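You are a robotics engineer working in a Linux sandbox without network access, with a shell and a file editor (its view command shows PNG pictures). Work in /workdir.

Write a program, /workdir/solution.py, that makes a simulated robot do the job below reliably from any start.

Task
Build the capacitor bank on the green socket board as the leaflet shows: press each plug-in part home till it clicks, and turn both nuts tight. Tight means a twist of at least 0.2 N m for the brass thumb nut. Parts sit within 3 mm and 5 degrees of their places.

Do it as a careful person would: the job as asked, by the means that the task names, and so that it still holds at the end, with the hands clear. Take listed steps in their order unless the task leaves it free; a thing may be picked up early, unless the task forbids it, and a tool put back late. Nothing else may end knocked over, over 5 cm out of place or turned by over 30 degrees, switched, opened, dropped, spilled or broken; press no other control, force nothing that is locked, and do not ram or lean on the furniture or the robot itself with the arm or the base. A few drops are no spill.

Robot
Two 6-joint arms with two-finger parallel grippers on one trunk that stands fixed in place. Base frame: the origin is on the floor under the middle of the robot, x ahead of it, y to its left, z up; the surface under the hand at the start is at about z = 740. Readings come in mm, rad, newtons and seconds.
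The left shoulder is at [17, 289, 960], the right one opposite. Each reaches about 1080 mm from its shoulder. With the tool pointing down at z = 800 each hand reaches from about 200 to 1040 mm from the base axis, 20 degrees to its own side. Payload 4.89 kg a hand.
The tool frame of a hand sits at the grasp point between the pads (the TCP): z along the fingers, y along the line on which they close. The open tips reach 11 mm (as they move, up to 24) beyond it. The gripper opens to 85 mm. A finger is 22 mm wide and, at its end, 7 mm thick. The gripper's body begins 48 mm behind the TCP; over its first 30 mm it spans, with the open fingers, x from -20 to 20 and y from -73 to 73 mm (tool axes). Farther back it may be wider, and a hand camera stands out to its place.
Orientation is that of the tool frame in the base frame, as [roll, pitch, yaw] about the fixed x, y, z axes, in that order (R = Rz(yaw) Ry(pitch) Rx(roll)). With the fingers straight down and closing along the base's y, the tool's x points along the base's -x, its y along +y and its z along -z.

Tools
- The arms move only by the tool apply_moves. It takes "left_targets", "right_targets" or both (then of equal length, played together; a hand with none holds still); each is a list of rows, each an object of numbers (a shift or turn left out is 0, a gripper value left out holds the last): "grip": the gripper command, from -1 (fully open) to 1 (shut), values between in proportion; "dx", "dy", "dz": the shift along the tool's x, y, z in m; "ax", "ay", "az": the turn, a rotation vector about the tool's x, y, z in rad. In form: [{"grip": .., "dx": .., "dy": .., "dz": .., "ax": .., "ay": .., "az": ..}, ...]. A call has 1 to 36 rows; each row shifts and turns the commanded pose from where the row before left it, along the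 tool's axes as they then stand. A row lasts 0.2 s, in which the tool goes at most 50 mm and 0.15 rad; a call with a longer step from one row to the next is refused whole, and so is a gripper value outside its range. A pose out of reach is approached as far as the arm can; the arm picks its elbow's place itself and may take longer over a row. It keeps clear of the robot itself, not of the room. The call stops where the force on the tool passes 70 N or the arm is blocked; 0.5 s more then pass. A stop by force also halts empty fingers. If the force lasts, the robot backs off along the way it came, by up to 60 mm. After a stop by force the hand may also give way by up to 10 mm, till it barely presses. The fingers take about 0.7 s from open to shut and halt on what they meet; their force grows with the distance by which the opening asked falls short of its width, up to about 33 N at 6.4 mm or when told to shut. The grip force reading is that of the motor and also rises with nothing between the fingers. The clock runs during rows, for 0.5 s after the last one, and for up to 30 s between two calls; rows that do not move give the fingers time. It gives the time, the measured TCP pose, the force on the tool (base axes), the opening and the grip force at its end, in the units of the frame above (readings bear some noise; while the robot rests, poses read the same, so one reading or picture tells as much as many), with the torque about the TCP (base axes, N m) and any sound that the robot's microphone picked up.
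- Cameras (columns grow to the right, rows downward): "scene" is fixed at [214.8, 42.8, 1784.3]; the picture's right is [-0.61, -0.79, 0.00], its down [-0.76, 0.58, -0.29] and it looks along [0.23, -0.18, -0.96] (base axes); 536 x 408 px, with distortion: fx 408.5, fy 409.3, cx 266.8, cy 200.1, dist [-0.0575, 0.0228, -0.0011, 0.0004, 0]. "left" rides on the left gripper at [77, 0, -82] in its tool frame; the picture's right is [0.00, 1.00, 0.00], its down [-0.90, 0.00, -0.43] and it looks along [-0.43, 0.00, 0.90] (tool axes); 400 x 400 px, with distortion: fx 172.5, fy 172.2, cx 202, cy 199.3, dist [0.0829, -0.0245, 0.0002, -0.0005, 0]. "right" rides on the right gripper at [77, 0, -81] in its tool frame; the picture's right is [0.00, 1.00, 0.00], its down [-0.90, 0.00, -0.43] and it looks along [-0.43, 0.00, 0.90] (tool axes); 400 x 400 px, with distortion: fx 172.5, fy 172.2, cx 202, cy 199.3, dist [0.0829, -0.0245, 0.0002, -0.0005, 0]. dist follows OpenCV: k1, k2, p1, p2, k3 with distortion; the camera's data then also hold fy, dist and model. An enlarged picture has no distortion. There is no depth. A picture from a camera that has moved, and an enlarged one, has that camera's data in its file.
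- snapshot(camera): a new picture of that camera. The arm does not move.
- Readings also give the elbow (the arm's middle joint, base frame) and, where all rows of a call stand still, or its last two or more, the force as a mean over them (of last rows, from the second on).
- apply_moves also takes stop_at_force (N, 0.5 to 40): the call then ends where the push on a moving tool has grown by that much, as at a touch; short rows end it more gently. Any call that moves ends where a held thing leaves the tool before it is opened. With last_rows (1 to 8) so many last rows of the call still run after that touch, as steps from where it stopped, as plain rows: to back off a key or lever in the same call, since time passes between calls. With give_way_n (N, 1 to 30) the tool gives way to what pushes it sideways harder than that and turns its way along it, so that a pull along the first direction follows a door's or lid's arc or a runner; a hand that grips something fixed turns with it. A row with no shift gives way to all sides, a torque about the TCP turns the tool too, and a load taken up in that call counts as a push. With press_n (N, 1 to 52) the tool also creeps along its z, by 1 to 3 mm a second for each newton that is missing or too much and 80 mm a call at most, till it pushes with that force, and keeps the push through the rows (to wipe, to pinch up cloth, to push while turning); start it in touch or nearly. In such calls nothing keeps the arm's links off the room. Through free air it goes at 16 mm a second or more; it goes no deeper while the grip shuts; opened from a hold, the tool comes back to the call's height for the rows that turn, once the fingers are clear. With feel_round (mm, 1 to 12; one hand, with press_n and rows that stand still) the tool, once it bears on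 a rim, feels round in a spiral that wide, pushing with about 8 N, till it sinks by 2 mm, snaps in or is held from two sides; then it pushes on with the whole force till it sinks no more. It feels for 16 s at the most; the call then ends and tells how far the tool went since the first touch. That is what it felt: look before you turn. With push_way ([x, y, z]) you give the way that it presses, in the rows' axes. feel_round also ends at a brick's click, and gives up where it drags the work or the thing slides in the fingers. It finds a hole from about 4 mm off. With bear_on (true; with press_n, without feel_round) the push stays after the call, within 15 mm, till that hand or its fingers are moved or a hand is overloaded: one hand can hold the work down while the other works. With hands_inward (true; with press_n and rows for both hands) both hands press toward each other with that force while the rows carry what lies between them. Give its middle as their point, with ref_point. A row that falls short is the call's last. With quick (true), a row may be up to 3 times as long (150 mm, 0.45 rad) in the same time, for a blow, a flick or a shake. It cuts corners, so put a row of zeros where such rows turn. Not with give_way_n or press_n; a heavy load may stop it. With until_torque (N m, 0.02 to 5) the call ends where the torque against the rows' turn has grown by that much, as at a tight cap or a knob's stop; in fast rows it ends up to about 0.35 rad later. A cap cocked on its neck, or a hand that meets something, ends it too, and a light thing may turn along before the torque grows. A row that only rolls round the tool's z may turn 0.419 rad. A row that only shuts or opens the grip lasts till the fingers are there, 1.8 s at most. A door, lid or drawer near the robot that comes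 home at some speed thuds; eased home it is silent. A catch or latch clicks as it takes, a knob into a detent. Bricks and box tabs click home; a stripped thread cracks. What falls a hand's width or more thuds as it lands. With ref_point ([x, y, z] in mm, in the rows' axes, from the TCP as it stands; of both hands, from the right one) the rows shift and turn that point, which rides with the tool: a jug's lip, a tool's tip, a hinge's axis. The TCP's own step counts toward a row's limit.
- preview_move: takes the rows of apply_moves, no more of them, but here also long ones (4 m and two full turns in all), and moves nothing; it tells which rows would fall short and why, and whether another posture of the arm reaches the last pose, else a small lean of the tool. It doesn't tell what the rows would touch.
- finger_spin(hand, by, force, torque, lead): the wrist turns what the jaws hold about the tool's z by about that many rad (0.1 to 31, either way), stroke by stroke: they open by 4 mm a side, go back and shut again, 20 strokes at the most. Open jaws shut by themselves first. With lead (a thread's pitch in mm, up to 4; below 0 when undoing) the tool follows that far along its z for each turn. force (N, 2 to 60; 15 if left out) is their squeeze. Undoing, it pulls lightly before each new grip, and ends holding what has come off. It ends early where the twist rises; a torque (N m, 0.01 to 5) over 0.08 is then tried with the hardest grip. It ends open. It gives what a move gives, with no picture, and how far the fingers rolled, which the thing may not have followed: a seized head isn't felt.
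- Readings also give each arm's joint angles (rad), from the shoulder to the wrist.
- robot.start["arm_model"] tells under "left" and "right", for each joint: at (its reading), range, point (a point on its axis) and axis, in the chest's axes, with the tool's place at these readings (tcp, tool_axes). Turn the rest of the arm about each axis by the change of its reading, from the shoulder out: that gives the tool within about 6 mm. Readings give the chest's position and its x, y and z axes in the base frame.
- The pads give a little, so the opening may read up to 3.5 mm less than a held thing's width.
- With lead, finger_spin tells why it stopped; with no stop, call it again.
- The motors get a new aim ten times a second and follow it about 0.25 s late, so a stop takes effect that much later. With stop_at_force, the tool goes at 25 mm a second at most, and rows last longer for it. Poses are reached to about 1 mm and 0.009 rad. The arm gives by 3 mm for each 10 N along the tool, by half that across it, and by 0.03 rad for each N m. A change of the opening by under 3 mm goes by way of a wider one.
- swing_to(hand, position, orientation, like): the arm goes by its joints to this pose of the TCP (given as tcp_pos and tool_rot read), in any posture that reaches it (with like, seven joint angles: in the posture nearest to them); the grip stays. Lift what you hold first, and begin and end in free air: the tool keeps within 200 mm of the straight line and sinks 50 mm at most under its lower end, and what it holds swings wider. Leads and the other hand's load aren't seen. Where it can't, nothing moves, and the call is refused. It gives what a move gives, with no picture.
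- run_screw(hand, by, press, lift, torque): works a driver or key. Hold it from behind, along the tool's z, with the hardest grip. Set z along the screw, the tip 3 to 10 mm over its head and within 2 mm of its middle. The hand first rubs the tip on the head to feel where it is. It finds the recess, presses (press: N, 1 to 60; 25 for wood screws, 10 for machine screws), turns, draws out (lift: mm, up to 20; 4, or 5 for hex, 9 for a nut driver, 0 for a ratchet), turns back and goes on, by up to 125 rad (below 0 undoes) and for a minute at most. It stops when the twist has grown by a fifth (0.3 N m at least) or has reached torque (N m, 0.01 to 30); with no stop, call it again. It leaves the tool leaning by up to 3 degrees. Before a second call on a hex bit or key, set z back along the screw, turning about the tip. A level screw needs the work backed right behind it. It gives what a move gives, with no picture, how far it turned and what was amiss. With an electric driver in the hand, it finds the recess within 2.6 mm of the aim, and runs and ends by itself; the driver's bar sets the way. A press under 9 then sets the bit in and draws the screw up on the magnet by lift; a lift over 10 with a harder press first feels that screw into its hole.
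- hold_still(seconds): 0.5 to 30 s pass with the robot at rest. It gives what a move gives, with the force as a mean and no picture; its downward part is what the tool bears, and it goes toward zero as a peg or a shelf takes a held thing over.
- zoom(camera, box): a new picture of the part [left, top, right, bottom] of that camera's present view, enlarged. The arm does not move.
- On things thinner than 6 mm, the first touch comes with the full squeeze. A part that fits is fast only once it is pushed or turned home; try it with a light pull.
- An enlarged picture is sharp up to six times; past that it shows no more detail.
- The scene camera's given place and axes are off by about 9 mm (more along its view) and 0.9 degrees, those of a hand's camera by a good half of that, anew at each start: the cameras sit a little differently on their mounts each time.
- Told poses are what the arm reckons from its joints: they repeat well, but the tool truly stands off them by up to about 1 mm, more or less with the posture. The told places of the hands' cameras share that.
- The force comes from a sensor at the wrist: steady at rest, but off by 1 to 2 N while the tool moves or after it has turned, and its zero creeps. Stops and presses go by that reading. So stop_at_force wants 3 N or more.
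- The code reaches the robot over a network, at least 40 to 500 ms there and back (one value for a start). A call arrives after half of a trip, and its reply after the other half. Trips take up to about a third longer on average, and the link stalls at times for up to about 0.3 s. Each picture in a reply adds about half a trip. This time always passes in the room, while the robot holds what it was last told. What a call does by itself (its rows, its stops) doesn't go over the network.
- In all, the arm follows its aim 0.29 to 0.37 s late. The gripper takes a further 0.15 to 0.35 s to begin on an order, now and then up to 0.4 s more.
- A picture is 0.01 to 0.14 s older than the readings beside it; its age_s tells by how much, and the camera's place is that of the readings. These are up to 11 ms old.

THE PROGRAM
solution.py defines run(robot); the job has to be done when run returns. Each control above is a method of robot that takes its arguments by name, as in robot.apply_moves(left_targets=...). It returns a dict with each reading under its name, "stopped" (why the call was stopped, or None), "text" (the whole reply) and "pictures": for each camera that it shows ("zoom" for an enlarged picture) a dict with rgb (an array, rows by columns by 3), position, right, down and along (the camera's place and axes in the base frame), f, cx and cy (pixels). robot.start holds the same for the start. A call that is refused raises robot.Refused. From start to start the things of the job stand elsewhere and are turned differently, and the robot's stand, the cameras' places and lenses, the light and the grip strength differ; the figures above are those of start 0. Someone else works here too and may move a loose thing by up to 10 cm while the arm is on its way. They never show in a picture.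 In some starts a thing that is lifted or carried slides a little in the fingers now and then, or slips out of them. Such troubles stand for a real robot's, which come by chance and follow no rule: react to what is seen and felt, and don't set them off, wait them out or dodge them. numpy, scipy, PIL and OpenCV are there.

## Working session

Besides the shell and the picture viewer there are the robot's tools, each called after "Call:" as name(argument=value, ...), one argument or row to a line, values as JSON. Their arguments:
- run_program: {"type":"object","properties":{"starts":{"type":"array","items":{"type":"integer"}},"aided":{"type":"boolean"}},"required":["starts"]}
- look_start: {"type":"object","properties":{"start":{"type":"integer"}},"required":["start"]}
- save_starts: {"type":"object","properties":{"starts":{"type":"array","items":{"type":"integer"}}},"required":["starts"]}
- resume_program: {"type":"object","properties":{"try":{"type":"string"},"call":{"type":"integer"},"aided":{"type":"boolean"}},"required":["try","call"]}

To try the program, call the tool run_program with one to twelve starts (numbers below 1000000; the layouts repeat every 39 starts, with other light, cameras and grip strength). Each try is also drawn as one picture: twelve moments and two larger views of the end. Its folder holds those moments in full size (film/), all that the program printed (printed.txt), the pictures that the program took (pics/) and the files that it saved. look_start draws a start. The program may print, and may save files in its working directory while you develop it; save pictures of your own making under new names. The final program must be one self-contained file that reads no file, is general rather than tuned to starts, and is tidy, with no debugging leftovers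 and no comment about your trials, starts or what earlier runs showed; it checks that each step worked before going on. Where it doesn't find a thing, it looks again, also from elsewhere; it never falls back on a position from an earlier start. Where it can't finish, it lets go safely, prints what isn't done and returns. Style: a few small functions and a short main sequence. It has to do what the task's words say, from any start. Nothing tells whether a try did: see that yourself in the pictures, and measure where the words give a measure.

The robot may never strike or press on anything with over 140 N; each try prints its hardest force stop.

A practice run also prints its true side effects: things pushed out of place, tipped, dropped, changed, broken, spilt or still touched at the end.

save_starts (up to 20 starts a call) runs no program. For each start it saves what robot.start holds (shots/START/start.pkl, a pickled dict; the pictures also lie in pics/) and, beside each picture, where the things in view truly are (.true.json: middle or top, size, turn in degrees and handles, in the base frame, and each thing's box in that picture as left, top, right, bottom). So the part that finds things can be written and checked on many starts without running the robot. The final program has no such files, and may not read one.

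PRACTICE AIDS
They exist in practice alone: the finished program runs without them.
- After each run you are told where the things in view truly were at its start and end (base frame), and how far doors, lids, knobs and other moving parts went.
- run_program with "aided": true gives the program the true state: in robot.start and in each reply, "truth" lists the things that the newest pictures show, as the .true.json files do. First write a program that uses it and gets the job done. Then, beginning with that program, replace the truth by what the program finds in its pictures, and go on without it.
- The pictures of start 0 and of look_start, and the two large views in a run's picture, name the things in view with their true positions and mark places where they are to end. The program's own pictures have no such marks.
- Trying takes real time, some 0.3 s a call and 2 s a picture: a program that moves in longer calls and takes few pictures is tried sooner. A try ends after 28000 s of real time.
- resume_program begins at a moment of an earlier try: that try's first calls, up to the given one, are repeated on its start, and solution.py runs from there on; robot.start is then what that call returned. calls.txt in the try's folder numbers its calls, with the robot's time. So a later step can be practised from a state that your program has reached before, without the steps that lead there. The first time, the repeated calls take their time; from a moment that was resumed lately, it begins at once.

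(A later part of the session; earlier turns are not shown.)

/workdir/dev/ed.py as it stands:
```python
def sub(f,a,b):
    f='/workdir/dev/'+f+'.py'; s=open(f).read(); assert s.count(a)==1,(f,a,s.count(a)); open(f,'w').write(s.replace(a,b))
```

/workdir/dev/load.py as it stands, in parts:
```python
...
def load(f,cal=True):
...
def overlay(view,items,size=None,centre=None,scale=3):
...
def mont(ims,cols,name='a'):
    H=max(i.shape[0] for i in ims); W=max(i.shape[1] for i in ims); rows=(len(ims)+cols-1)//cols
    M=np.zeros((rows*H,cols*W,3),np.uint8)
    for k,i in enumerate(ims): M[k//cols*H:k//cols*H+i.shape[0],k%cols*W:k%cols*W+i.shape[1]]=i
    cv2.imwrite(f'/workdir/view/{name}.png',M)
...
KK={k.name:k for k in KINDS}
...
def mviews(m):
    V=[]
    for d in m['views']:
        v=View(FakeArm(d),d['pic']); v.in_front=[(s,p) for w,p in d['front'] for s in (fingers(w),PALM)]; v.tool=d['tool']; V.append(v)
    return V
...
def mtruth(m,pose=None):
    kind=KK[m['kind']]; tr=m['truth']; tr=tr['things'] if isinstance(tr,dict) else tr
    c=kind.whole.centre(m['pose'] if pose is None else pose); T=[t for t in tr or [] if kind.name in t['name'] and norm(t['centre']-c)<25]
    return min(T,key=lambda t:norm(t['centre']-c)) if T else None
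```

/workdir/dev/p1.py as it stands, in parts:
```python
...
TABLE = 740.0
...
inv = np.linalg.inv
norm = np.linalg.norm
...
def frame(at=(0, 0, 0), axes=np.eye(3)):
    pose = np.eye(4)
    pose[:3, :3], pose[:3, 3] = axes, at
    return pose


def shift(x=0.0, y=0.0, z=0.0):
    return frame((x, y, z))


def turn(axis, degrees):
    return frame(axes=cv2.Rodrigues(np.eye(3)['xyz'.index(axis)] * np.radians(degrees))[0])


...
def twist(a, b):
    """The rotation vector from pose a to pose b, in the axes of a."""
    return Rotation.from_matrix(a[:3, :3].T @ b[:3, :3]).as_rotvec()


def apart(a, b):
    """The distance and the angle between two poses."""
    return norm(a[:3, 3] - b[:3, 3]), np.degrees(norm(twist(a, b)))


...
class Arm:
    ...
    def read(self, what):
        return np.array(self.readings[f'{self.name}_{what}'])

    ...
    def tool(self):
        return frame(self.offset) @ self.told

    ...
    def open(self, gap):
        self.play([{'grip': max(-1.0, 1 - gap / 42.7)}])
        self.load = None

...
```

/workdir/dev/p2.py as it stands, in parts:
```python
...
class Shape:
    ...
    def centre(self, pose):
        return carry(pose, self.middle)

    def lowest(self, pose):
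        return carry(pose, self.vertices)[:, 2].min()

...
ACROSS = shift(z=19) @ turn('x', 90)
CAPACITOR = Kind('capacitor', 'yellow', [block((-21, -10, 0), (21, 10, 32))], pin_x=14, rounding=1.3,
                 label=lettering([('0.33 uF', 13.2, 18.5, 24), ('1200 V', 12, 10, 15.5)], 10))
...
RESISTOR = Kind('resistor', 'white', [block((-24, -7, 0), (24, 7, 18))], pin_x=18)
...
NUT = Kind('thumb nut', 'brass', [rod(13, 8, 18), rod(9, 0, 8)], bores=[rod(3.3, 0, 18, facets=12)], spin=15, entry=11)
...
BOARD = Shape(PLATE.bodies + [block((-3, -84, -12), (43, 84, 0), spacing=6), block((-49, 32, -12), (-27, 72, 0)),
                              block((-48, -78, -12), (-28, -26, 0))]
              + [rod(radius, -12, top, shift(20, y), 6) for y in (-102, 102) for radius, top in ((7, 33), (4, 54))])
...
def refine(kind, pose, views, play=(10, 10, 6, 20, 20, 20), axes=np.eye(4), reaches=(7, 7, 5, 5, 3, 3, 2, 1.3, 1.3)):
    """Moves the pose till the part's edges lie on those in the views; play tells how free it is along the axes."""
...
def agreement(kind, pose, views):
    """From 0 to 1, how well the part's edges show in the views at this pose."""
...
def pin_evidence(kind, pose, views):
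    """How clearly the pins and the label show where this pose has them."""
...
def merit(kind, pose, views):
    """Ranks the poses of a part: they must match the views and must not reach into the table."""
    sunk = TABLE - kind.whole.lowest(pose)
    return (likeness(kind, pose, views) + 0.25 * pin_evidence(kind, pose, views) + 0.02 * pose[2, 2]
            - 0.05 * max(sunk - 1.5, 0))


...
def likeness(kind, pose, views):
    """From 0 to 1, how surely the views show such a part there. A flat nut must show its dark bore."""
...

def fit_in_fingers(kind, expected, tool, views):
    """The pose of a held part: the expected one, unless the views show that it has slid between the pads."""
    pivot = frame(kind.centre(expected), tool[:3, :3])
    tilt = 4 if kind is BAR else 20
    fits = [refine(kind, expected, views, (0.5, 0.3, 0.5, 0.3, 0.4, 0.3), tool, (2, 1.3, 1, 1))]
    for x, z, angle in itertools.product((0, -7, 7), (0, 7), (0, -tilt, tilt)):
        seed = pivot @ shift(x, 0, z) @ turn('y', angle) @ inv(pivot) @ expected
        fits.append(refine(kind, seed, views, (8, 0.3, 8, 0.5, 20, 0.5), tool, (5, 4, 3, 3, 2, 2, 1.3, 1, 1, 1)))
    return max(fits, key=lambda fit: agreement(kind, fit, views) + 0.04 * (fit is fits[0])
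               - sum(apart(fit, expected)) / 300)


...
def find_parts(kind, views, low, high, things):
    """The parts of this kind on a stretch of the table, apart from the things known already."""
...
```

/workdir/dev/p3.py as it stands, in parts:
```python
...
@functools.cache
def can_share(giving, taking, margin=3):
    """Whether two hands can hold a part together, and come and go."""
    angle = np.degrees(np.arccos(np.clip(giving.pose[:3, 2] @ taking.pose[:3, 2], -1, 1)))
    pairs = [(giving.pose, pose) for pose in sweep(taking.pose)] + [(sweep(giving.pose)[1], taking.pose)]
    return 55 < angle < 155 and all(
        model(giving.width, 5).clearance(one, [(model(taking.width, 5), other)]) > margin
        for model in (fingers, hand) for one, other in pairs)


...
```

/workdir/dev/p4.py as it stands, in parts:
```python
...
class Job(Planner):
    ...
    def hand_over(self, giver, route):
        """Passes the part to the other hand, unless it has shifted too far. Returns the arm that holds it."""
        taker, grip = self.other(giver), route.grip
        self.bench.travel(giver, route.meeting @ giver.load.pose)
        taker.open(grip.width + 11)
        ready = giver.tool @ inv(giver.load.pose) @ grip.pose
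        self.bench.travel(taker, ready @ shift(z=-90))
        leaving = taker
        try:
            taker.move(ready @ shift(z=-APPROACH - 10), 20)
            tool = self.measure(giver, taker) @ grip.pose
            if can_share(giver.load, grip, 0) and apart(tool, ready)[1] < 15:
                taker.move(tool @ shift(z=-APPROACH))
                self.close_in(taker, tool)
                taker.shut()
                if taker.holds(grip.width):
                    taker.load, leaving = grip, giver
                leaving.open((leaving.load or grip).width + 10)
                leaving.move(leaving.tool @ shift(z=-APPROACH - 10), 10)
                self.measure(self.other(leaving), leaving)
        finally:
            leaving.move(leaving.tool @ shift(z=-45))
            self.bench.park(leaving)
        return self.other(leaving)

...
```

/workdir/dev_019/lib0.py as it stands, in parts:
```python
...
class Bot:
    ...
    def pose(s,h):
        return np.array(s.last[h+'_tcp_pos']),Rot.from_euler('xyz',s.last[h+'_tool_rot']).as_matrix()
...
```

```bash
cd /workdir; python - <<'E'
exec(open('/workdir/dev/ed.py').read())
sub('p3',"""def can_share(giving, taking, margin=3):
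    \"\"\"Whether two hands can hold a part together, and come and go.\"\"\"
""","""def can_share(giving, taking, spare=True):
    \"\"\"Whether two hands can hold a part together, and come and go; with room to spare, or only just.\"\"\"
    margin = spare * (0.7 if giving.kind is NUT else 3)
""")
sub('p4',"can_share(giver.load, grip, 0)","can_share(giver.load, grip, spare=False)")
E
python dev/t26.py
```

```text
1896 0.4526224136352539
1304 0 [(0.99, 0, array([-0., -0.,  0.]))]
   r w26 lean0 u-0.0 d-0.0 a60 tilt 0 play 5 -> seat 0s
1449 None []
1456 None [(0.62, 90, None)]
1467 90 [(0.96, 90, array([ 0.4,  0.2, -0.5]))]
   r w18 lean90 u-0.0 d0.0 a84 tilt 30 play 3.5 -> w26 lean0 u0.0 d3.0 a100 -> seat 0s
1592 90 [(0.98, 90, array([-0. , -0.3, -0. ]))]
   r w18 lean90 u-0.0 d0.0 a84 tilt 30 play 5 -> w26 lean0 u0.0 d3.0 a100 -> seat 0s
1644 90 [(0.98, 90, array([-0.5, -0.1,  0.4]))]
   r w18 lean90 u0.0 d6.5 a212 tilt 0 play 7 -> w26 lean0 u0.0 d3.0 a100 -> seat 0s
1688 90 [(0.98, 90, array([-0.5, -0.2,  0.8]))]
   r w18 lean90 u0.0 d6.5 a212 tilt 0 play 7 -> w26 lean0 u0.0 d3.0 a100 -> seat 0s
1922 90 [(0.96, 90, array([-0.7, -0.5,  0. ]))]
   r w18 lean90 u0.0 d6.5 a212 tilt 0 play 7 -> w26 lean0 u0.0 d3.0 a100 -> seat 0s
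1972 180 [(0.91, 180, array([-0.4, -0. ,  1.1]))]
   r w26 lean180 u0.0 d6.5 a60 tilt 0 play 7 -> w18 lean90 u-0.0 d6.5 a212 -> w26 lean0 u0.0 d3.0 a100 -> seat 1s
2016 None [(0.91, 0, None)]
   r w26 lean0 u0.0 d3.0 a100 tilt 0 play 7 -> seat 0s
2064 180 [(0.93, 180, array([-0. , -0. ,  0.7]))]
   r w26 lean180 u0.0 d6.5 a60 tilt 0 play 7 -> w18 lean90 u-0.0 d6.5 a212 -> w26 lean0 u0.0 d3.0 a100 -> seat 1s
2130 0 [(0.99, 0, array([-0.6,  0.5,  1. ]))]
   r w26 lean0 u0.0 d3.0 a100 tilt 0 play 7 -> seat 0s
```

```bash
cd /workdir; cat > dev/t28.py <<'E'
exec(open('/workdir/dev/load.py').read())
M=pickle.load(open('/workdir/dev/nut40.pkl','rb'))
_m=merit
def merit(kind,p,V):
    r=_m(kind,p,V); print('  tilt %3.0f low %.1f ag %.2f lk %.2f merit %.2f'%(np.degrees(np.arccos(p[2,2].clip(-1,1))),kind.lowest(p)-TABLE,agreement(kind,p,V),likeness(kind,p,V),r),kind.centre(p)) if r>0.7 else 0; return r
for t in (2016,1972):
    m=min([m for m in M if m['tag']=='inspect'],key=lambda m:abs(m['t']-t)); V=mviews(m); c=NUT.centre(m['pose'])
    print([ (p.score,p.centre) for p in find_parts(NUT,V,c[:2]-40,c[:2]+40,[(BOARD,shift(600,-20,762))])])
E
python dev/t28.py
```

```text
  tilt  16 low -3.6 ag 0.96 lk 0.96 merit 0.87 [ 399.36 -186.86  747.46]
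  tilt  16 low -3.6 ag 0.96 lk 0.96 merit 0.87 [ 399.36 -186.86  747.46]
  tilt   0 low -0.0 ag 0.91 lk 0.91 merit 0.93 [ 400.12 -184.7   749.  ]
  tilt  64 low -2.9 ag 0.87 lk 0.87 merit 0.81 [ 400.14 -183.95  749.27]
  tilt  77 low -3.8 ag 0.84 lk 0.84 merit 0.74 [ 400.98 -184.05  749.14]
  tilt  95 low -2.3 ag 0.80 lk 0.80 merit 0.76 [ 397.97 -187.11  751.4 ]
  tilt  90 low -0.0 ag 0.80 lk 0.80 merit 0.80 [ 397.09 -188.07  752.99]
  tilt 180 low 0.0 ag 0.94 lk 0.94 merit 0.92 [ 400.2  -184.36  749.  ]
[(np.float64(0.9055628692800283), array([ 400.16, -184.68,  748.61]))]
  tilt  14 low -3.8 ag 0.97 lk 0.97 merit 0.88 [ 403.55 -192.59  747.08]
  tilt  14 low -3.8 ag 0.97 lk 0.97 merit 0.88 [ 403.55 -192.59  747.08]
  tilt   0 low -0.0 ag 0.86 lk 0.86 merit 0.88 [ 404.68 -192.09  748.99]
  tilt  96 low -3.6 ag 0.82 lk 0.82 merit 0.71 [ 404.42 -188.78  750.31]
  tilt  90 low -0.0 ag 0.74 lk 0.74 merit 0.74 [ 403.5  -190.79  752.99]
  tilt 180 low 0.0 ag 0.91 lk 0.91 merit 0.89 [ 405.94 -192.02  749.02]
[(np.float64(0.9070031859046899), array([ 405.6 , -192.01,  750.1 ]))]
```

```bash
cd /workdir; python - <<'E'
exec(open('/workdir/dev/ed.py').read())
sub('p2',"""    sunk = TABLE - kind.whole.lowest(pose)
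    return (likeness(kind, pose, views) + 0.25 * pin_evidence(kind, pose, views) + 0.02 * pose[2, 2]
            - 0.05 * max(sunk - 1.5, 0))""","""    sunk = TABLE - kind.whole.lowest(pose)
    upright = pose[2, 2] * (-0.04 if kind is NUT else 0.02)   # a nut on its head passes for an upright one
    return likeness(kind, pose, views) + 0.25 * pin_evidence(kind, pose, views) + upright - 0.05 * max(sunk - 1.5, 0)""")
E
cat > dev/t29.py <<'E'
exec(open('/workdir/dev/load.py').read())
for run in sorted(glob.glob('/workdir/runs/0[12][09]_start*/m.pkl')):
  M=pickle.load(open(run,'rb')); out=[]
  for m in M:
    if m['tag']=='inspect' and m['kind']=='thumb nut':
        tr=mtruth(m); V=mviews(m); c=NUT.centre(m['pose'])
        P=[p for p in find_parts(NUT,V,c[:2]-25,c[:2]+25,[(BOARD,shift(0,0,762))])]
        if P or tr: out.append('%s:%s'%(tr and tr.get('tilt'),' '.join('%.0f/%.2f'%(np.degrees(np.arccos(p.pose[2,2].clip(-1,1))),p.score) for p in P)))
  print(run[14:26],' | '.join(out),flush=True)
E
python dev/t29.py
```

```text
019_start39/ 
019_start44/ 0:0/0.99 | 0:0/0.99
019_start52/ 0:0/0.98 | 0:0/0.98
020_start102 0:0/0.99 | 0:0/0.99
020_start40/ 0:0/0.99 | 0:0/0.99 | 0:0/0.98 | None:90/0.57 | None:90/0.60 | 90:90/0.96 | None:90/0.55 | None:90/0.55 | 90:90/0.98 | None:76/0.65 | None:75/0.64 | 90:90/0.98 | 90:90/0.98 | 90:90/0.98 | None:90/0.58 | None:90/0.58 | 90:90/0.96 | None:74/0.65 | None:75/0.65 | 90:90/0.97 | None:90/0.64 | None:90/0.52 | 90:90/0.96 | None:90/0.59 | None:90/0.54 | 90:90/0.96 | 180:180/0.91 | None:180/0.94 | 180:180/0.93 | 0:0/0.99
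020_start45/ 0:0/0.99 | 0:0/0.99
020_start51/ 0:0/0.97 | 0:0/0.98 | None:90/0.57 | None:79/0.65 | 0:0/0.99
020_start53/ 0:0/0.98 | 0:0/0.99
020_start54/ 0:0/0.99 | 0:0/0.98
020_start75/ 0:0/0.98 | 0:0/0.98
020_start78/ 0:0/0.98 | 0:0/0.99
```

```bash
cd /workdir; for r in 54 78 102 75 51; do echo == $r; grep -B4 -E 'TROUBLE' runs/020_start$r/log.txt | grep -vE 'plate|let_go|CALL|done|occupant' | sed 's/capacitor/cap/g' | cut -c1-170; done
```

```text
== 54
   99 #44  inspect cap [456.3  42.7 750. ] 0.96 [([456.0, 42.0, 750.0], 1.0, 'err [0.1 0.1 0. ] tilt 90.0/90')]
   99 #44 PICK cap [455.9  41.9 750. ] sc 1.00 l w42 lean90.0 u15.0 d3.0 a120 tilt 0 play 7 c5.2 -> w42 lean0.0 u0.0 d0.0 a256
  112 #49   pick_up ag 0.00 moved [-0. -0.  0.] 0.1 
  112 #49 TROUBLE in pick_up the cap is no longer where it was gaps [56, 85]
--
  506 #236  inspect cap [801.1 258.  758.7] 0.99 [([801.0, 258.0, 759.0], 1.0, 'err [-0.5 -0.4  0.6] tilt 42.2/43'), ([768.0, 232.0, 750.0], 0.85, 'err [ 0.1 -0.4 -0.1] t
  506 #236 PICK cap [800.8 258.4 758.6] sc 1.00 l w42 lean60.0 u0.0 d0.0 a204 tilt 18 play 7 c8.1 -> aside
  518 #241   pick_up ag 1.00 moved [ 0.2 -0.1 -0.2] 0.2 err [-0.3 -0.5  0.4] tilt 42.3/43
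  528 #246  measure l 1 w42 lean60.0 u0.1 d-0.0 a200 moved [ 0.1 -0.1  0. ] -0.0 ag 0.99 gap 42.0 err [-0.2 -0.5 -0.3] tilt 42.4/43
  528 #246 TROUBLE in attempt the cap needs a better grip gaps [42, 51]
--
  841 #391  inspect resistor [ 553.7 -167.8  756.9] 0.91 [([553.0, -168.0, 758.0], 0.97, 'err [0.4 0.  1.1] tilt 0.0/0')]
  841 #391 PICK resistor [ 553.4 -168.   758.1] sc 0.97 r w14 lean0.0 u0.0 d7.0 a308 tilt 0 play 7 c1.8 -> direct
  851 #396   pick_up ag 0.94 moved [ 0.1 -0.   0.1] 0.1 err [0.5 0.  1.2] tilt 0.1/0
  861 #401  measure r 1 w14 lean5.9 u-9.0 d10.4 a396 moved [-9.  -0.  -3.4] 5.9 ag 0.90 gap 14.0 err [7.4 4.3 4.3] tilt 5.7/1
  861 #401 TROUBLE in attempt the resistor needs a better grip gaps [25, 14]
--
  938 #438  measure l 2 w14 lean0.0 u-0.1 d7.0 a308 moved [-0.1 -0.   0. ] -0.0 ag 0.84 gap 14.0 err [ 0.3  0.3 -0. ] tilt 24.9/25
  956 #443  measure l 1 w14 lean14.1 u-10.4 d3.1 a280 moved [-10.3  -0.    3.9] 14.1 ag 0.97 gap 14.0 err [-0.1  8.2 -4.2] tilt 14.0/0
  956 #443  set_in False at [-0.   8.3 75.7]
  956 #443 TROUBLE in attempt the resistor needs a better grip gaps [14, 58]
== 78
  574 #303  inspect sensor [ 784.9 -474.1  754.9] 0.96 [([786.0, -477.0, 749.0], 0.94, 'err [ 0.5 -0.4  1. ] tilt 90.0/90')]
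  595 #311 TROUBLE in choose a sensor was hemmed in and had to be drawn clear gaps [52, 85]
--
  613 #324  inspect sensor [ 805.7 -442.6  749. ] 0.94 [([806.0, -444.0, 749.0], 0.95, 'err [0.2 0.1 1.1] tilt 90.0/90')]
  613 #324 PICK sensor [ 806.4 -443.8  749.1] sc 0.95 r w34 lean90.0 u-8.0 d-0.0 a44 tilt 30 play 7 c12.2 -> aside
  627 #329   pick_up ag 0.85 moved [-0.1 -0.1  0.1] 0.1 err [ 0.1 -0.   1.2] tilt 90.0/90
  636 #334  measure r 1 w34 lean90.0 u-8.0 d-0.1 a44 moved [0.  0.  0.1] -0.0 ag 0.84 gap 33.9 err [ 0.4 -0.7  1.1] tilt 89.9/90
  636 #334 TROUBLE in attempt the sensor needs a better grip gaps [52, 34]
== 102
  341 #172  inspect cap [781.9 236.2 759.3] 0.94 [([783.0, 236.0, 757.0], 0.98, 'err [-0.2 -1.  -0.1] tilt 61.8/60')]
  341 #172 PICK cap [783.3 236.2 756.8] sc 0.98 l w42 lean60.0 u-8.0 d-3.0 a136 tilt 2 play 5 c8.4 -> aside
  350 #177   pick_up ag 0.97 moved [-0.1  0.2  0. ] 0.3 err [-0.4 -0.8 -0.1] tilt 61.8/60
  359 #182  measure l 1 w42 lean59.7 u-10.0 d-6.3 a72 moved [-2.   0.   3.3] 0.3 ag 1.00 gap 41.9 err [ 2.9  0.4 -2.5] tilt 61.5/60
  359 #182 TROUBLE in attempt the cap needs a better grip gaps [42, 51]
--
  525 #270  inspect cap [683.9 185.5 758.2] 1.00 [([684.0, 186.0, 758.0], 1.0, 'err [0.  0.  0.6] tilt 58.5/56')]
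  525 #270 PICK cap [683.7 185.5 757.7] sc 1.00 l w42 lean60.0 u0.0 d0.0 a204 tilt 2 play 7 c7.4 -> aside
  537 #275   pick_up ag 0.99 moved [-0.   0.1 -0.4] 0.2 err [0.  0.1 0.2] tilt 58.5/56
  546 #280  measure l 1 w42 lean60.0 u0.1 d-0.1 a200 moved [0.1 0.  0.1] -0.0 ag 0.98 gap 41.9 err [-0.1  0.3  1.1] tilt 58.5/56
  546 #280 TROUBLE in attempt the cap needs a better grip gaps [42, 51]
== 75
  154 #86  inspect cap [626.6 146.5 753.9] 0.99 [([627.0, 147.0, 756.0], 0.99, 'err [-0.3  0.  -0.2] tilt 62.9/61')]
  154 #86 PICK cap [627.2 147.1 755.6] sc 0.99 l w42 lean60.0 u-8.0 d-3.0 a136 tilt 3 play 7 c8.0 -> aside
  163 #91   pick_up ag 1.00 moved [ 0.1 -0.1  0.1] 0.2 err [-0.2 -0.1 -0.1] tilt 62.9/61
  171 #96  measure l 1 w42 lean60.0 u-8.1 d-3.0 a136 moved [-0.1 -0.  -0. ] 0.0 ag 0.96 gap 42.0 err [-0.3 -0.3 -0.6] tilt 62.8/62
  171 #96 TROUBLE in attempt the cap needs a better grip gaps [42, 51]
--
  330 #193 PICK cap [795.7 205.3 750.2] sc 0.98 l w42 lean90.0 u-15.0 d0.0 a96 tilt 0 play 7 c5.5 -> w42 lean0.0 u0.0 d0.0 a256
  337 #197   pick_up ag 0.98 moved [ 0.  -0.2 -0.4] 0.2 err [-0.2  0.4 -0.1] tilt 89.9/90
  345 #202  measure l 1 w42 lean90.0 u-15.0 d-0.0 a96 moved [-0. -0.  0.] 0.0 ag 0.95 gap 42.0 err [-0.1  0.2  0.1] tilt 90.0/90
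  348 #203 TROUBLE in hand_over the left hand did not get through gaps [0, 52]
== 51
  669 #393  inspect thumb nut [ 428.9 -129.   748.9] 1.00 [([429.0, -129.0, 749.0], 1.0, 'err [-0.8  0.1 -0.1] tilt 0.0/0')]
  669 #393 PICK thumb nut [ 429.2 -128.9  748.9] sc 1.00 r w26 lean0.0 u0.0 d5.0 a72 tilt 0 play 7 c6.1 -> direct
  676 #397   pick_up ag 0.00 moved [-0.  0. -0.] 0.0 
  676 #397 TROUBLE in pick_up the thumb nut is no longer where it was gaps [25, 40]
--
 1017 #439  inspect thumb nut [ 429.2 -128.9  748.9] 1.00 []
 1021 #443  inspect thumb nut [ 685.3 -543.8  753.2] 0.63 []
 1026 #447  inspect thumb nut [ 685.6 -478.5  752.4] 0.62 []
 1041 #461 STOCK board [647.7 -69.9 762.1] leaflet [808.7 -39.9] [('res', 854, -559, 0.88), ('nut', 455, -46, 1.0), ('nut', 685, -547, 0.67), ('nut', 685, -480, 0.67)]
 1041 #461 TROUBLE in choose no thumb nut could be lifted gaps [84, 85]
```

```bash
cd /workdir; cat > dev/t30.py <<'E'
exec(open('/workdir/dev/load.py').read())
K=[]
for run in sorted(glob.glob('/workdir/runs/0[12]*_start*/m.pkl')):
  for m in pickle.load(open(run,'rb')):
    if m['tag'] in('measure','lost'): m['run']=run[14:26]; K.append(m)
R=[m for m in K if m['kind']!='capacitor' or hash(round(m['t']))%4==0]
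pickle.dump(R,open('/workdir/dev/meas.pkl','wb')); print(len(K),len(R))
ims=[]
for m in R:
    if m['kind']=='resistor' and len(m['views'])==1 and m['run'][:3] in ('019','020'):
        v=mviews(m)[0]; im=cv2.resize(overlay(v,[(RESISTOR,m['pose'])],scale=2),None,fx=.33,fy=.33,interpolation=cv2.INTER_AREA)
        ims.append(cv2.putText(im,'%s %.0f %.2f/%.2f'%(m['run'][9:],m['t'],agreement(RESISTOR,m['pose'],[v]),agreement(RESISTOR,m['expected'],[v])),(3,14),0,.45,(0,0,255),1))
mont(ims[:24],6)
E
python dev/t30.py
```

```text
527 269
```

View /workdir/view/a.png

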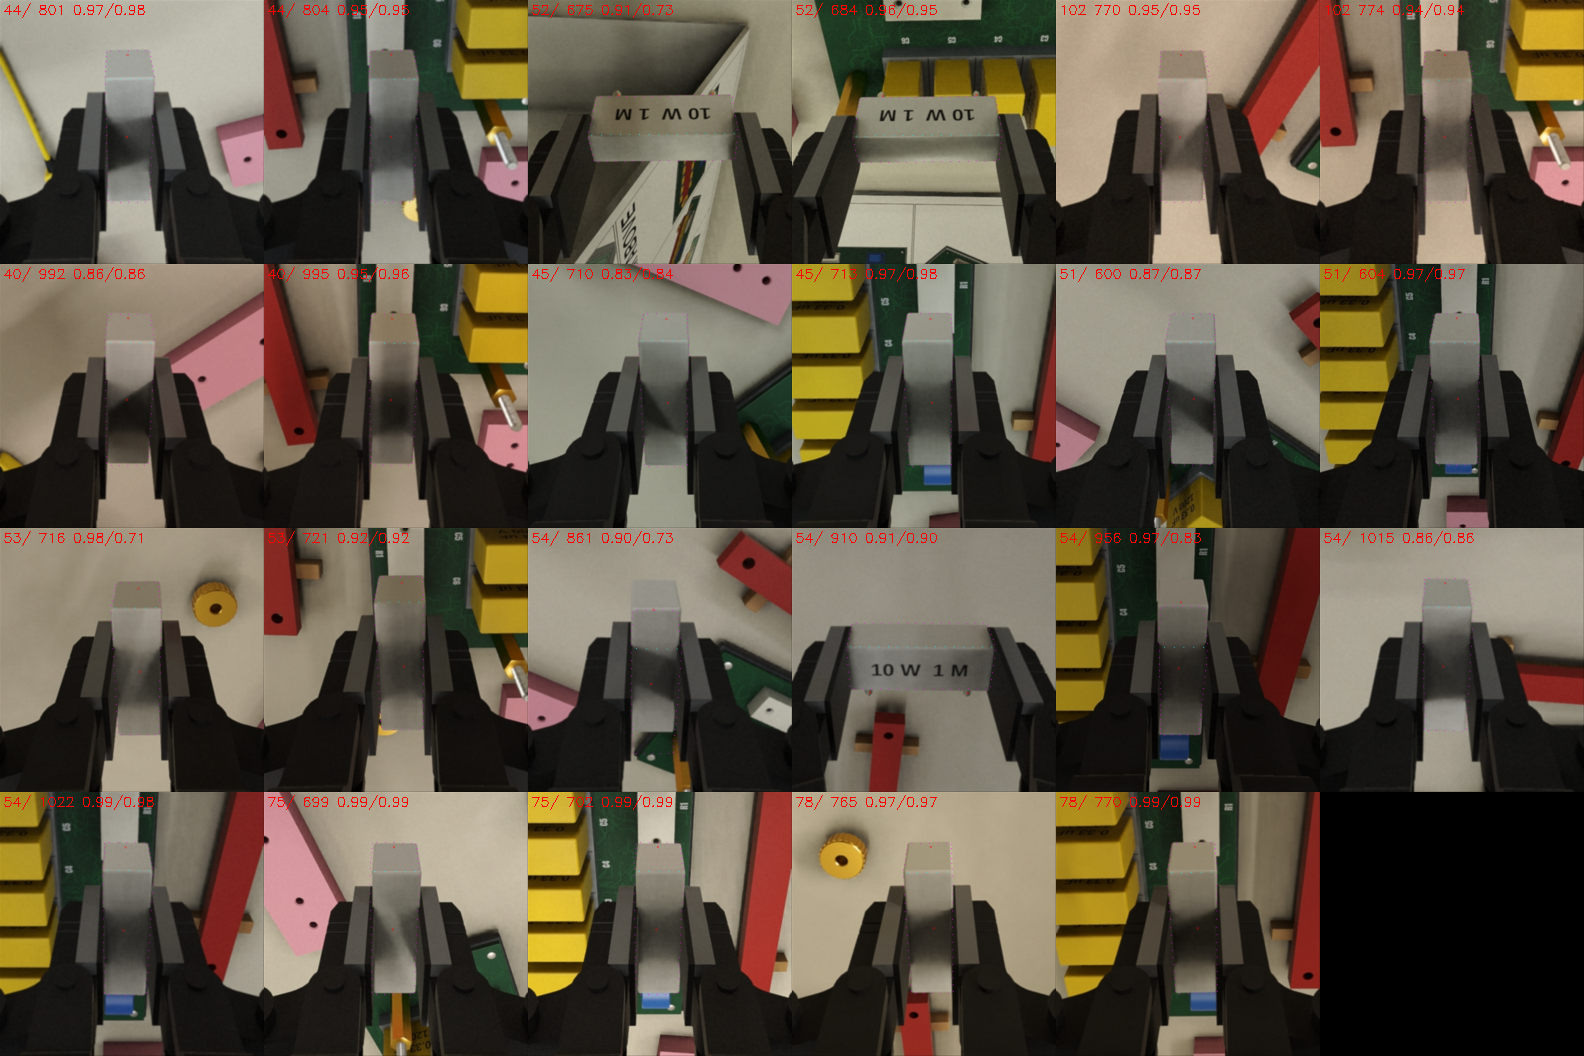

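```bash
cd /workdir; cat > dev/t31.py <<'E'
exec(open('/workdir/dev/load.py').read())
part=int(sys.argv[1])
R=[m for m in pickle.load(open('/workdir/dev/meas.pkl','rb')) if m['tag']=='measure' and len(m['views'])==1 and m['kind']!='clamp bar' and m['run'][:3] in('019','020')]
cnt=collections.Counter(); OUT=[]
for n,m in enumerate(R):
    cnt[m['kind']]+=1
    if n%2!=part or m['kind']!='resistor' and cnt[m['kind']]>20: continue
    kind=KK[m['kind']]; views=mviews(m); t=mtruth(m); tool=m['views'][0]['tool']
    if t is None: continue
    e0=m['expected']; piv=frame(kind.centre(e0),tool[:3,:3])
    for off in ((0,0,0),(2,0,0),(0,-2.5,0),(-4,0,3),(0,-7,0),(0,0,9),(3,-4,-8)):
        expected=piv@shift(off[0],0,off[1])@turn('y',off[2])@inv(piv)@e0
        pivot = frame(kind.centre(expected), tool[:3, :3])
        fits = [refine(kind, expected, views, (0.5, 0.3, 0.5, 0.3, 0.4, 0.3), tool, (2, 1.3, 1, 1)),
                refine(kind, expected, views, (2, 0.3, 2, 0.3, 1.5, 0.3), tool, (3, 2, 2, 1.3, 1, 1))]
        for x,z in ((3,0),(-3,0),(0,3),(0,7)): fits.append(refine(kind, pivot@shift(x,0,z)@inv(pivot)@expected, views, (2, 0.3, 2, 0.3, 1.5, 0.3), tool, (3, 2, 2, 1.3, 1, 1)))
        for x, z, angle in itertools.product((0, -7, 7), (0, 7), (0, -20, 20)):
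            seed = pivot @ shift(x, 0, z) @ turn('y', angle) @ inv(pivot) @ expected
            fits.append(refine(kind, seed, views, (8, 0.3, 8, 0.5, 20, 0.5), tool, (5, 4, 3, 3, 2, 2, 1.3, 1, 1, 1)))
        rows=[np.r_[agreement(kind,f,views),apart(f,expected),norm(kind.centre(f)-kind.centre(expected)),(tool[:3,:3].T@(kind.whole.centre(f)-t['centre']))[[0,2]],np.degrees(twist(tool,f@inv(e0)@tool)[1])] for f in fits]
        OUT.append((m['kind'],m['run'],m['t'],off,np.array(rows)))
pickle.dump(OUT,open('/workdir/dev/fits%d.pkl'%part,'wb'))
E
export OMP_NUM_THREADS=1; time (python dev/t31.py 0 & python dev/t31.py 1; wait)
cat > dev/t32.py <<'E'
import pickle,numpy as np,collections
O=sum([pickle.load(open('/workdir/dev/fits%d.pkl'%p,'rb')) for p in (0,1)],[])
offs=list(dict.fromkeys(o[3] for o in O)); print(offs)
def ev(name,use,bonus,div,diva):
    s=name.ljust(22)
    for kind in ('capacitor','sensor','resistor','thumb nut'):
        out=[]
        for off in offs:
            bad=0;n=0
            for k,run,t,o,r in O:
                if k!=kind or o!=off: continue
                sc=r[:,0]+bonus*(np.arange(len(r))==0)-r[:,3]/div-r[:,2]/diva; sc[[i for i in range(len(r)) if i not in use]]=-9
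                b=r[sc.argmax()]; n+=1; bad+= abs(b[4])>2.5 or abs(b[5])>3 or abs(b[6])>4.5
            out.append(str(bad))
        s+=' | %s(%d) '%(kind[:3],n)+' '.join(out)
    print(s)
old=[0]+list(range(6,24)); new=list(range(24))
ev('old',old,.04,300,300)
for b in (.04,.02):
  for d,da in ((300,300),(150,150),(150,100),(100,100),(200,100)): ev('new %s %s %s'%(b,d,da),new,b,d,da)
ev('old150',old,.04,150,150); ev('old+1',old+[1],.03,150,150)
E
python dev/t32.py
```

```text
[(0, 0, 0), (2, 0, 0), (0, -2.5, 0), (-4, 0, 3), (0, -7, 0), (0, 0, 9), (3, -4, -8)]
old                    | cap(20) 0 0 0 1 0 0 0 | sen(20) 1 4 2 8 1 7 8 | res(23) 1 4 7 8 8 11 9 | thu(20) 3 6 9 5 12 13 16
new 0.04 300 300       | cap(20) 0 0 0 2 0 0 0 | sen(20) 1 4 3 8 1 7 8 | res(23) 1 4 8 8 7 11 9 | thu(20) 3 5 8 5 10 13 19
new 0.04 150 150       | cap(20) 0 0 0 2 0 0 0 | sen(20) 0 1 1 5 0 10 11 | res(23) 0 0 4 6 5 10 8 | thu(20) 2 5 7 4 11 15 20
new 0.04 150 100       | cap(20) 0 0 0 2 0 2 0 | sen(20) 0 1 1 5 0 11 13 | res(23) 0 0 4 5 4 10 9 | thu(20) 2 5 7 4 11 16 20
new 0.04 100 100       | cap(20) 0 0 0 2 0 2 0 | sen(20) 0 1 1 3 0 11 13 | res(23) 0 0 4 5 4 7 9 | thu(20) 2 5 7 4 12 17 20
new 0.04 200 100       | cap(20) 0 0 0 2 0 2 0 | sen(20) 0 1 2 5 0 11 13 | res(23) 0 0 3 5 4 10 9 | thu(20) 2 5 8 5 10 16 20
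new 0.02 300 300       | cap(20) 0 0 0 2 0 0 0 | sen(20) 1 4 3 8 1 5 7 | res(23) 3 4 7 8 7 10 9 | thu(20) 4 5 8 5 10 13 17
new 0.02 150 150       | cap(20) 0 0 0 2 0 0 0 | sen(20) 0 1 1 5 0 7 9 | res(23) 0 0 3 6 5 9 8 | thu(20) 4 5 7 4 11 15 20
new 0.02 150 100       | cap(20) 0 0 0 2 0 2 0 | sen(20) 0 1 1 5 0 10 13 | res(23) 0 0 3 5 4 10 9 | thu(20) 3 5 7 5 11 16 20
new 0.02 100 100       | cap(20) 0 0 0 2 0 2 0 | sen(20) 0 0 1 3 0 10 13 | res(23) 0 0 4 5 4 7 8 | thu(20) 2 5 8 5 12 17 20
new 0.02 200 100       | cap(20) 0 0 0 2 0 2 0 | sen(20) 0 1 2 5 0 10 13 | res(23) 0 0 2 5 4 10 9 | thu(20) 3 5 8 5 10 16 20
old150                 | cap(20) 0 0 0 0 0 0 0 | sen(20) 0 1 1 5 0 10 10 | res(23) 1 1 3 5 6 10 8 | thu(20) 2 6 9 5 12 15 18
old+1                  | cap(20) 0 0 0 0 0 0 0 | sen(20) 0 1 2 5 0 9 10 | res(23) 0 1 4 5 6 9 8 | thu(20) 2 5 8 4 12 15 18
real	1m10.804s
user	2m18.510s
sys	0m0.232s
```

```bash
cd /workdir; ls dev; wc -l dev/p?.py; cat dev/mk.sh; cat dev/ed.py; cat dev/dbg.py
```

```text
L1.pkl
ba.py
ba2.py
ba3.py
c1.py
cal1.npy
col.py
dbg.py
e1.py
e2.py
e3.py
e4.py
e5.py
e6.py
ed.py
fits0.pkl
fits1.pkl
g.sh
lib0.py
load.py
m.py
meas.pkl
meas.py
mk.sh
mont.py
nut40.pkl
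p1.py
p2.py
p3.py
p4.py
s.py
surv.py
t.py
t1.py
t10.py
t11.py
t12.py
t13.py
t14.py
t2.py
t20.py
t21.py
t22.py
t23.py
t24.py
t25.py
t26.py
t27.py
t28.py
t29.py
t3.py
t30.py
t31.py
t32.py
t4.py
t5.py
t6.py
t7.py
t8.py
t9.py
weigh.py
  240 dev/p1.py
  594 dev/p2.py
  190 dev/p3.py
  420 dev/p4.py
 1444 total
#!/bin/bash
cd /workdir; cat dev/p1.py dev/p2.py dev/p3.py dev/p4.py "$@" > solution.py; python -m py_compile solution.py; wc -l solution.py
def sub(f,a,b):
    f='/workdir/dev/'+f+'.py'; s=open(f).read(); assert s.count(a)==1,(f,a,s.count(a)); open(f,'w').write(s.replace(a,b))


# ================= DEV ONLY
import pickle, time, traceback, resource
_f=open('log.txt','w'); _S={'truth':None,'t':0,'n':0}; _M=[]
def L(*a): print('%5.0f #%d'%(_S['t'],_S['n']),*a,file=_f,flush=True)
np.set_printoptions(precision=1,suppress=True,linewidth=200)
class _Spy:
    def __init__(s,r): s.r=r; s.start=r.start; s.Refused=r.Refused
    def __getattr__(s,n):
        def f(**k):
            r=getattr(s.r,n)(**k); _S['n']+=1; _S['t']=r.get('t',_S['t'])
            if n=='zoom': _S['truth']=r.get('truth'); _S['pic']=r['pictures']['zoom']
            if n!='zoom' and (r.get('stopped') or r.get('heard') or 'feel_round' in k or 'until_torque' in k or n=='finger_spin'):
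                h=k.get('hand') or ('left' if 'left_targets' in k else 'right')
                L('  CALL',n,h[0],{a:b for a,b in k.items() if 'targets' not in a and a not in('push_way','hand')},'stop:',str(r.get('stopped')).split('hand): ')[-1][:60],'heard:',r.get('heard'),'tcp',r.get(h+'_tcp_pos'),'F',r.get(h+'_force'),'gap',r.get(h+'_grip_width'),[l[:70] for l in r['text'].split('\n') if ('rolled' in l or 'felt' in l or 'first touch' in l) and 'stopped' not in l])
            return r
        return f
def _truth(kind,pose):
    tr=_S['truth']; tr=tr['things'] if isinstance(tr,dict) else tr
    c=kind.whole.centre(pose); c=c+(0 if not kind.pins else 0)
    T=[t for t in tr or [] if kind.name in t['name']]
    if not T: return ''
    t=min(T,key=lambda t:norm(t['centre']-c))
    if norm(t['centre']-c)>25: return ''
    return 'err %s tilt %.1f/%s'%(c-t['centre'],np.degrees(np.arccos(np.clip(pose[2,2],-1,1))),t.get('tilt'))
def _desc(g):
    m=carry(inv(g.pose),g.kind.middle); return 'w%d lean%.1f u%.1f d%.1f a%d'%(g.width,g.lean,m[0],tip(g.width)-m[2],g.area)
_look=Arm.look; _V=[]
def _look2(s,p):
    v=_look(s,p); v.raw=dict(_S['pic']); _V.append(v); return v
Arm.look=_look2
def _keep(tag,kind,pose,views,**k):
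    _M.append(dict(tag=tag,t=_S['t'],kind=kind.name,pose=pose,truth=_S['truth'],views=[dict(pic=v.raw,camera=v.camera,tint=v.arm.table_tint,arm=v.arm.name,tool=frame(v.arm.offset)@v.told,front=[(round(2*sh.bodies[0].vertices[:,1].min()),p) for sh,p in v.in_front if sh is not PALM]) for v in views],**k))
def _wrap(cls,name,after):
    old=getattr(cls,name)
    def new(s,*a,**k):
        if name in('attempt',): _V.clear()
        n0=len(_V); before=[x.load for x in s.arms]
        try: r=old(s,*a,**k)
        except Trouble as e:
            if not getattr(e,'told',0): L('TROUBLE in',name,e,'gaps',[x.gap for x in s.arms]); e.told=1
            if name=='measure' and _V[n0:] and a[0].load: _keep('lost',s.kind,a[0].tool@inv(a[0].load.pose),_V[n0:])
            raise
        except Exception as e:
            if not getattr(e,'told',0): L('EXCEPTION in',name,traceback.format_exc()[-700:]); e.told=1
            raise
        after(s,r,a,_V[n0:],before); return r
    setattr(cls,name,new)
def _m(s,r,a,V,b):
    old=b[s.arms.index(a[0])]; exp=a[0].tool@inv(old.pose); d=inv(a[0].tool)@r@inv(exp)@a[0].tool
    L(' measure',a[0].name[0],len(V),_desc(a[0].load),'moved',a[0].tool[:3,:3].T@(s.kind.centre(r)-s.kind.centre(exp)),'%.1f'%np.degrees(twist(np.eye(4),d)[1]),'ag %.2f'%agreement(s.kind,r,V),'gap %.1f'%a[0].read('grip_width'),_truth(s.kind,r))
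    _keep('measure',s.kind,r,V,expected=exp)
_wrap(Job,'measure',_m)
def _c(s,r,a,V,b):
    ro=s.route(r.arm,r.grip); t=r.part.pose@r.grip.pose
    L('PICK',s.kind.name,r.part.centre,'sc %.2f'%r.part.score,r.arm.name[0],_desc(r.grip),'tilt %.0f play'%np.degrees(np.arccos(min(1,-t[2,2]))),r.play,'c%.1f'%r.cost,'->',('aside' if ro.grip is None else 'direct' if ro.meeting is None else _desc(ro.grip)))
_wrap(Job,'choose',_c)
def _i(s,r,a,V,b):
    L(' inspect',a[0].kind.name,a[0].centre,'%.2f'%a[0].score,[(x.part.centre.round().tolist(),round(float(x.part.score),2),_truth(x.part.kind,x.part.pose)) for x in r])
    _keep('inspect',a[0].kind,r[0].part.pose if r else a[0].pose,V)
_wrap(Bench,'inspect',_i)
_wrap(Bench,'review',lambda s,r,a,V,b:_keep('survey',BAR,s.board,s.views,loose=[(p.kind.name,p.pose,p.score) for p in s.loose],built=len(s.built),leaflet=s.leaflet) or L('STOCK board',s.board[:3,3],'leaflet',s.leaflet[:2,3],[(p.kind.name.split()[-1][:3],*p.centre[:2].round().astype(int).tolist(),round(float(p.score),2)) for p in s.loose]))
def _s(s,r,a,V,b): L(' set_in',r,'at',(a[0].tool@inv(a[0].load.pose)-s.seat)[:3,3])
_wrap(Job,'set_in',_s)
_wrap(Job,'occupant',lambda s,r,a,V,b:(L(' occupant',None if r is None else (r-s.seat)[:3,3]),_keep('occupant',s.kind,s.seat if r is None else r,V)))
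_fp=find_plate
def find_plate(views,low,high):
    p,s=_fp(views,low,high); tr=_S['truth']; tr=(tr['things'] if isinstance(tr,dict) else tr) or []
    L(' plate',p[:2,3],'%.2f yaw %.2f'%(s,np.degrees(np.arctan2(p[1,0],p[0,0]))),[(t['centre'][:2],t['yaw']) for t in tr if 'board' in t['name']]); return p,s
def _tr(tag):
    tr=_S['truth']; tr=(tr['things'] if isinstance(tr,dict) else tr) or []
_wrap(Bench,'lay_aside',lambda s,r,a,V,b:L(' done lay_aside'))
_wrap(Bench,'find_board',lambda *a:None)
for _n in ('hand_over','draw_clear','pick_up','tighten','let_go','attempt','make_fast'): _wrap(Job,_n,lambda s,r,a,V,b,_n=_n:L(' done',_n) if _n not in('pick_up','attempt','let_go') else None)
_ag=agreement
def agreement(kind,pose,views):
    r=_ag(kind,pose,views); import sys; who=sys._getframe(1).f_code.co_name
    if who in('pick_up','let_go'):
        loc=sys._getframe(1).f_locals; ref=loc['part'].pose if who=='pick_up' else loc['self'].seat
        L(' ',who,'ag %.2f'%r,'moved',kind.centre(pose)-kind.centre(ref),'%.1f'%apart(pose,ref)[1],_truth(kind,pose)); _keep(who,kind,pose,views)
    return r
_run=run
def run(robot):
    t=time.time()
    try: _run(_Spy(robot))
    except Exception: L(traceback.format_exc()); print(traceback.format_exc()[-600:])
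    pickle.dump(_M,open('m.pkl','wb')); L('END real %.0f'%(time.time()-t),'rss',resource.getrusage(resource.RUSAGE_SELF).ru_maxrss//1000)
```

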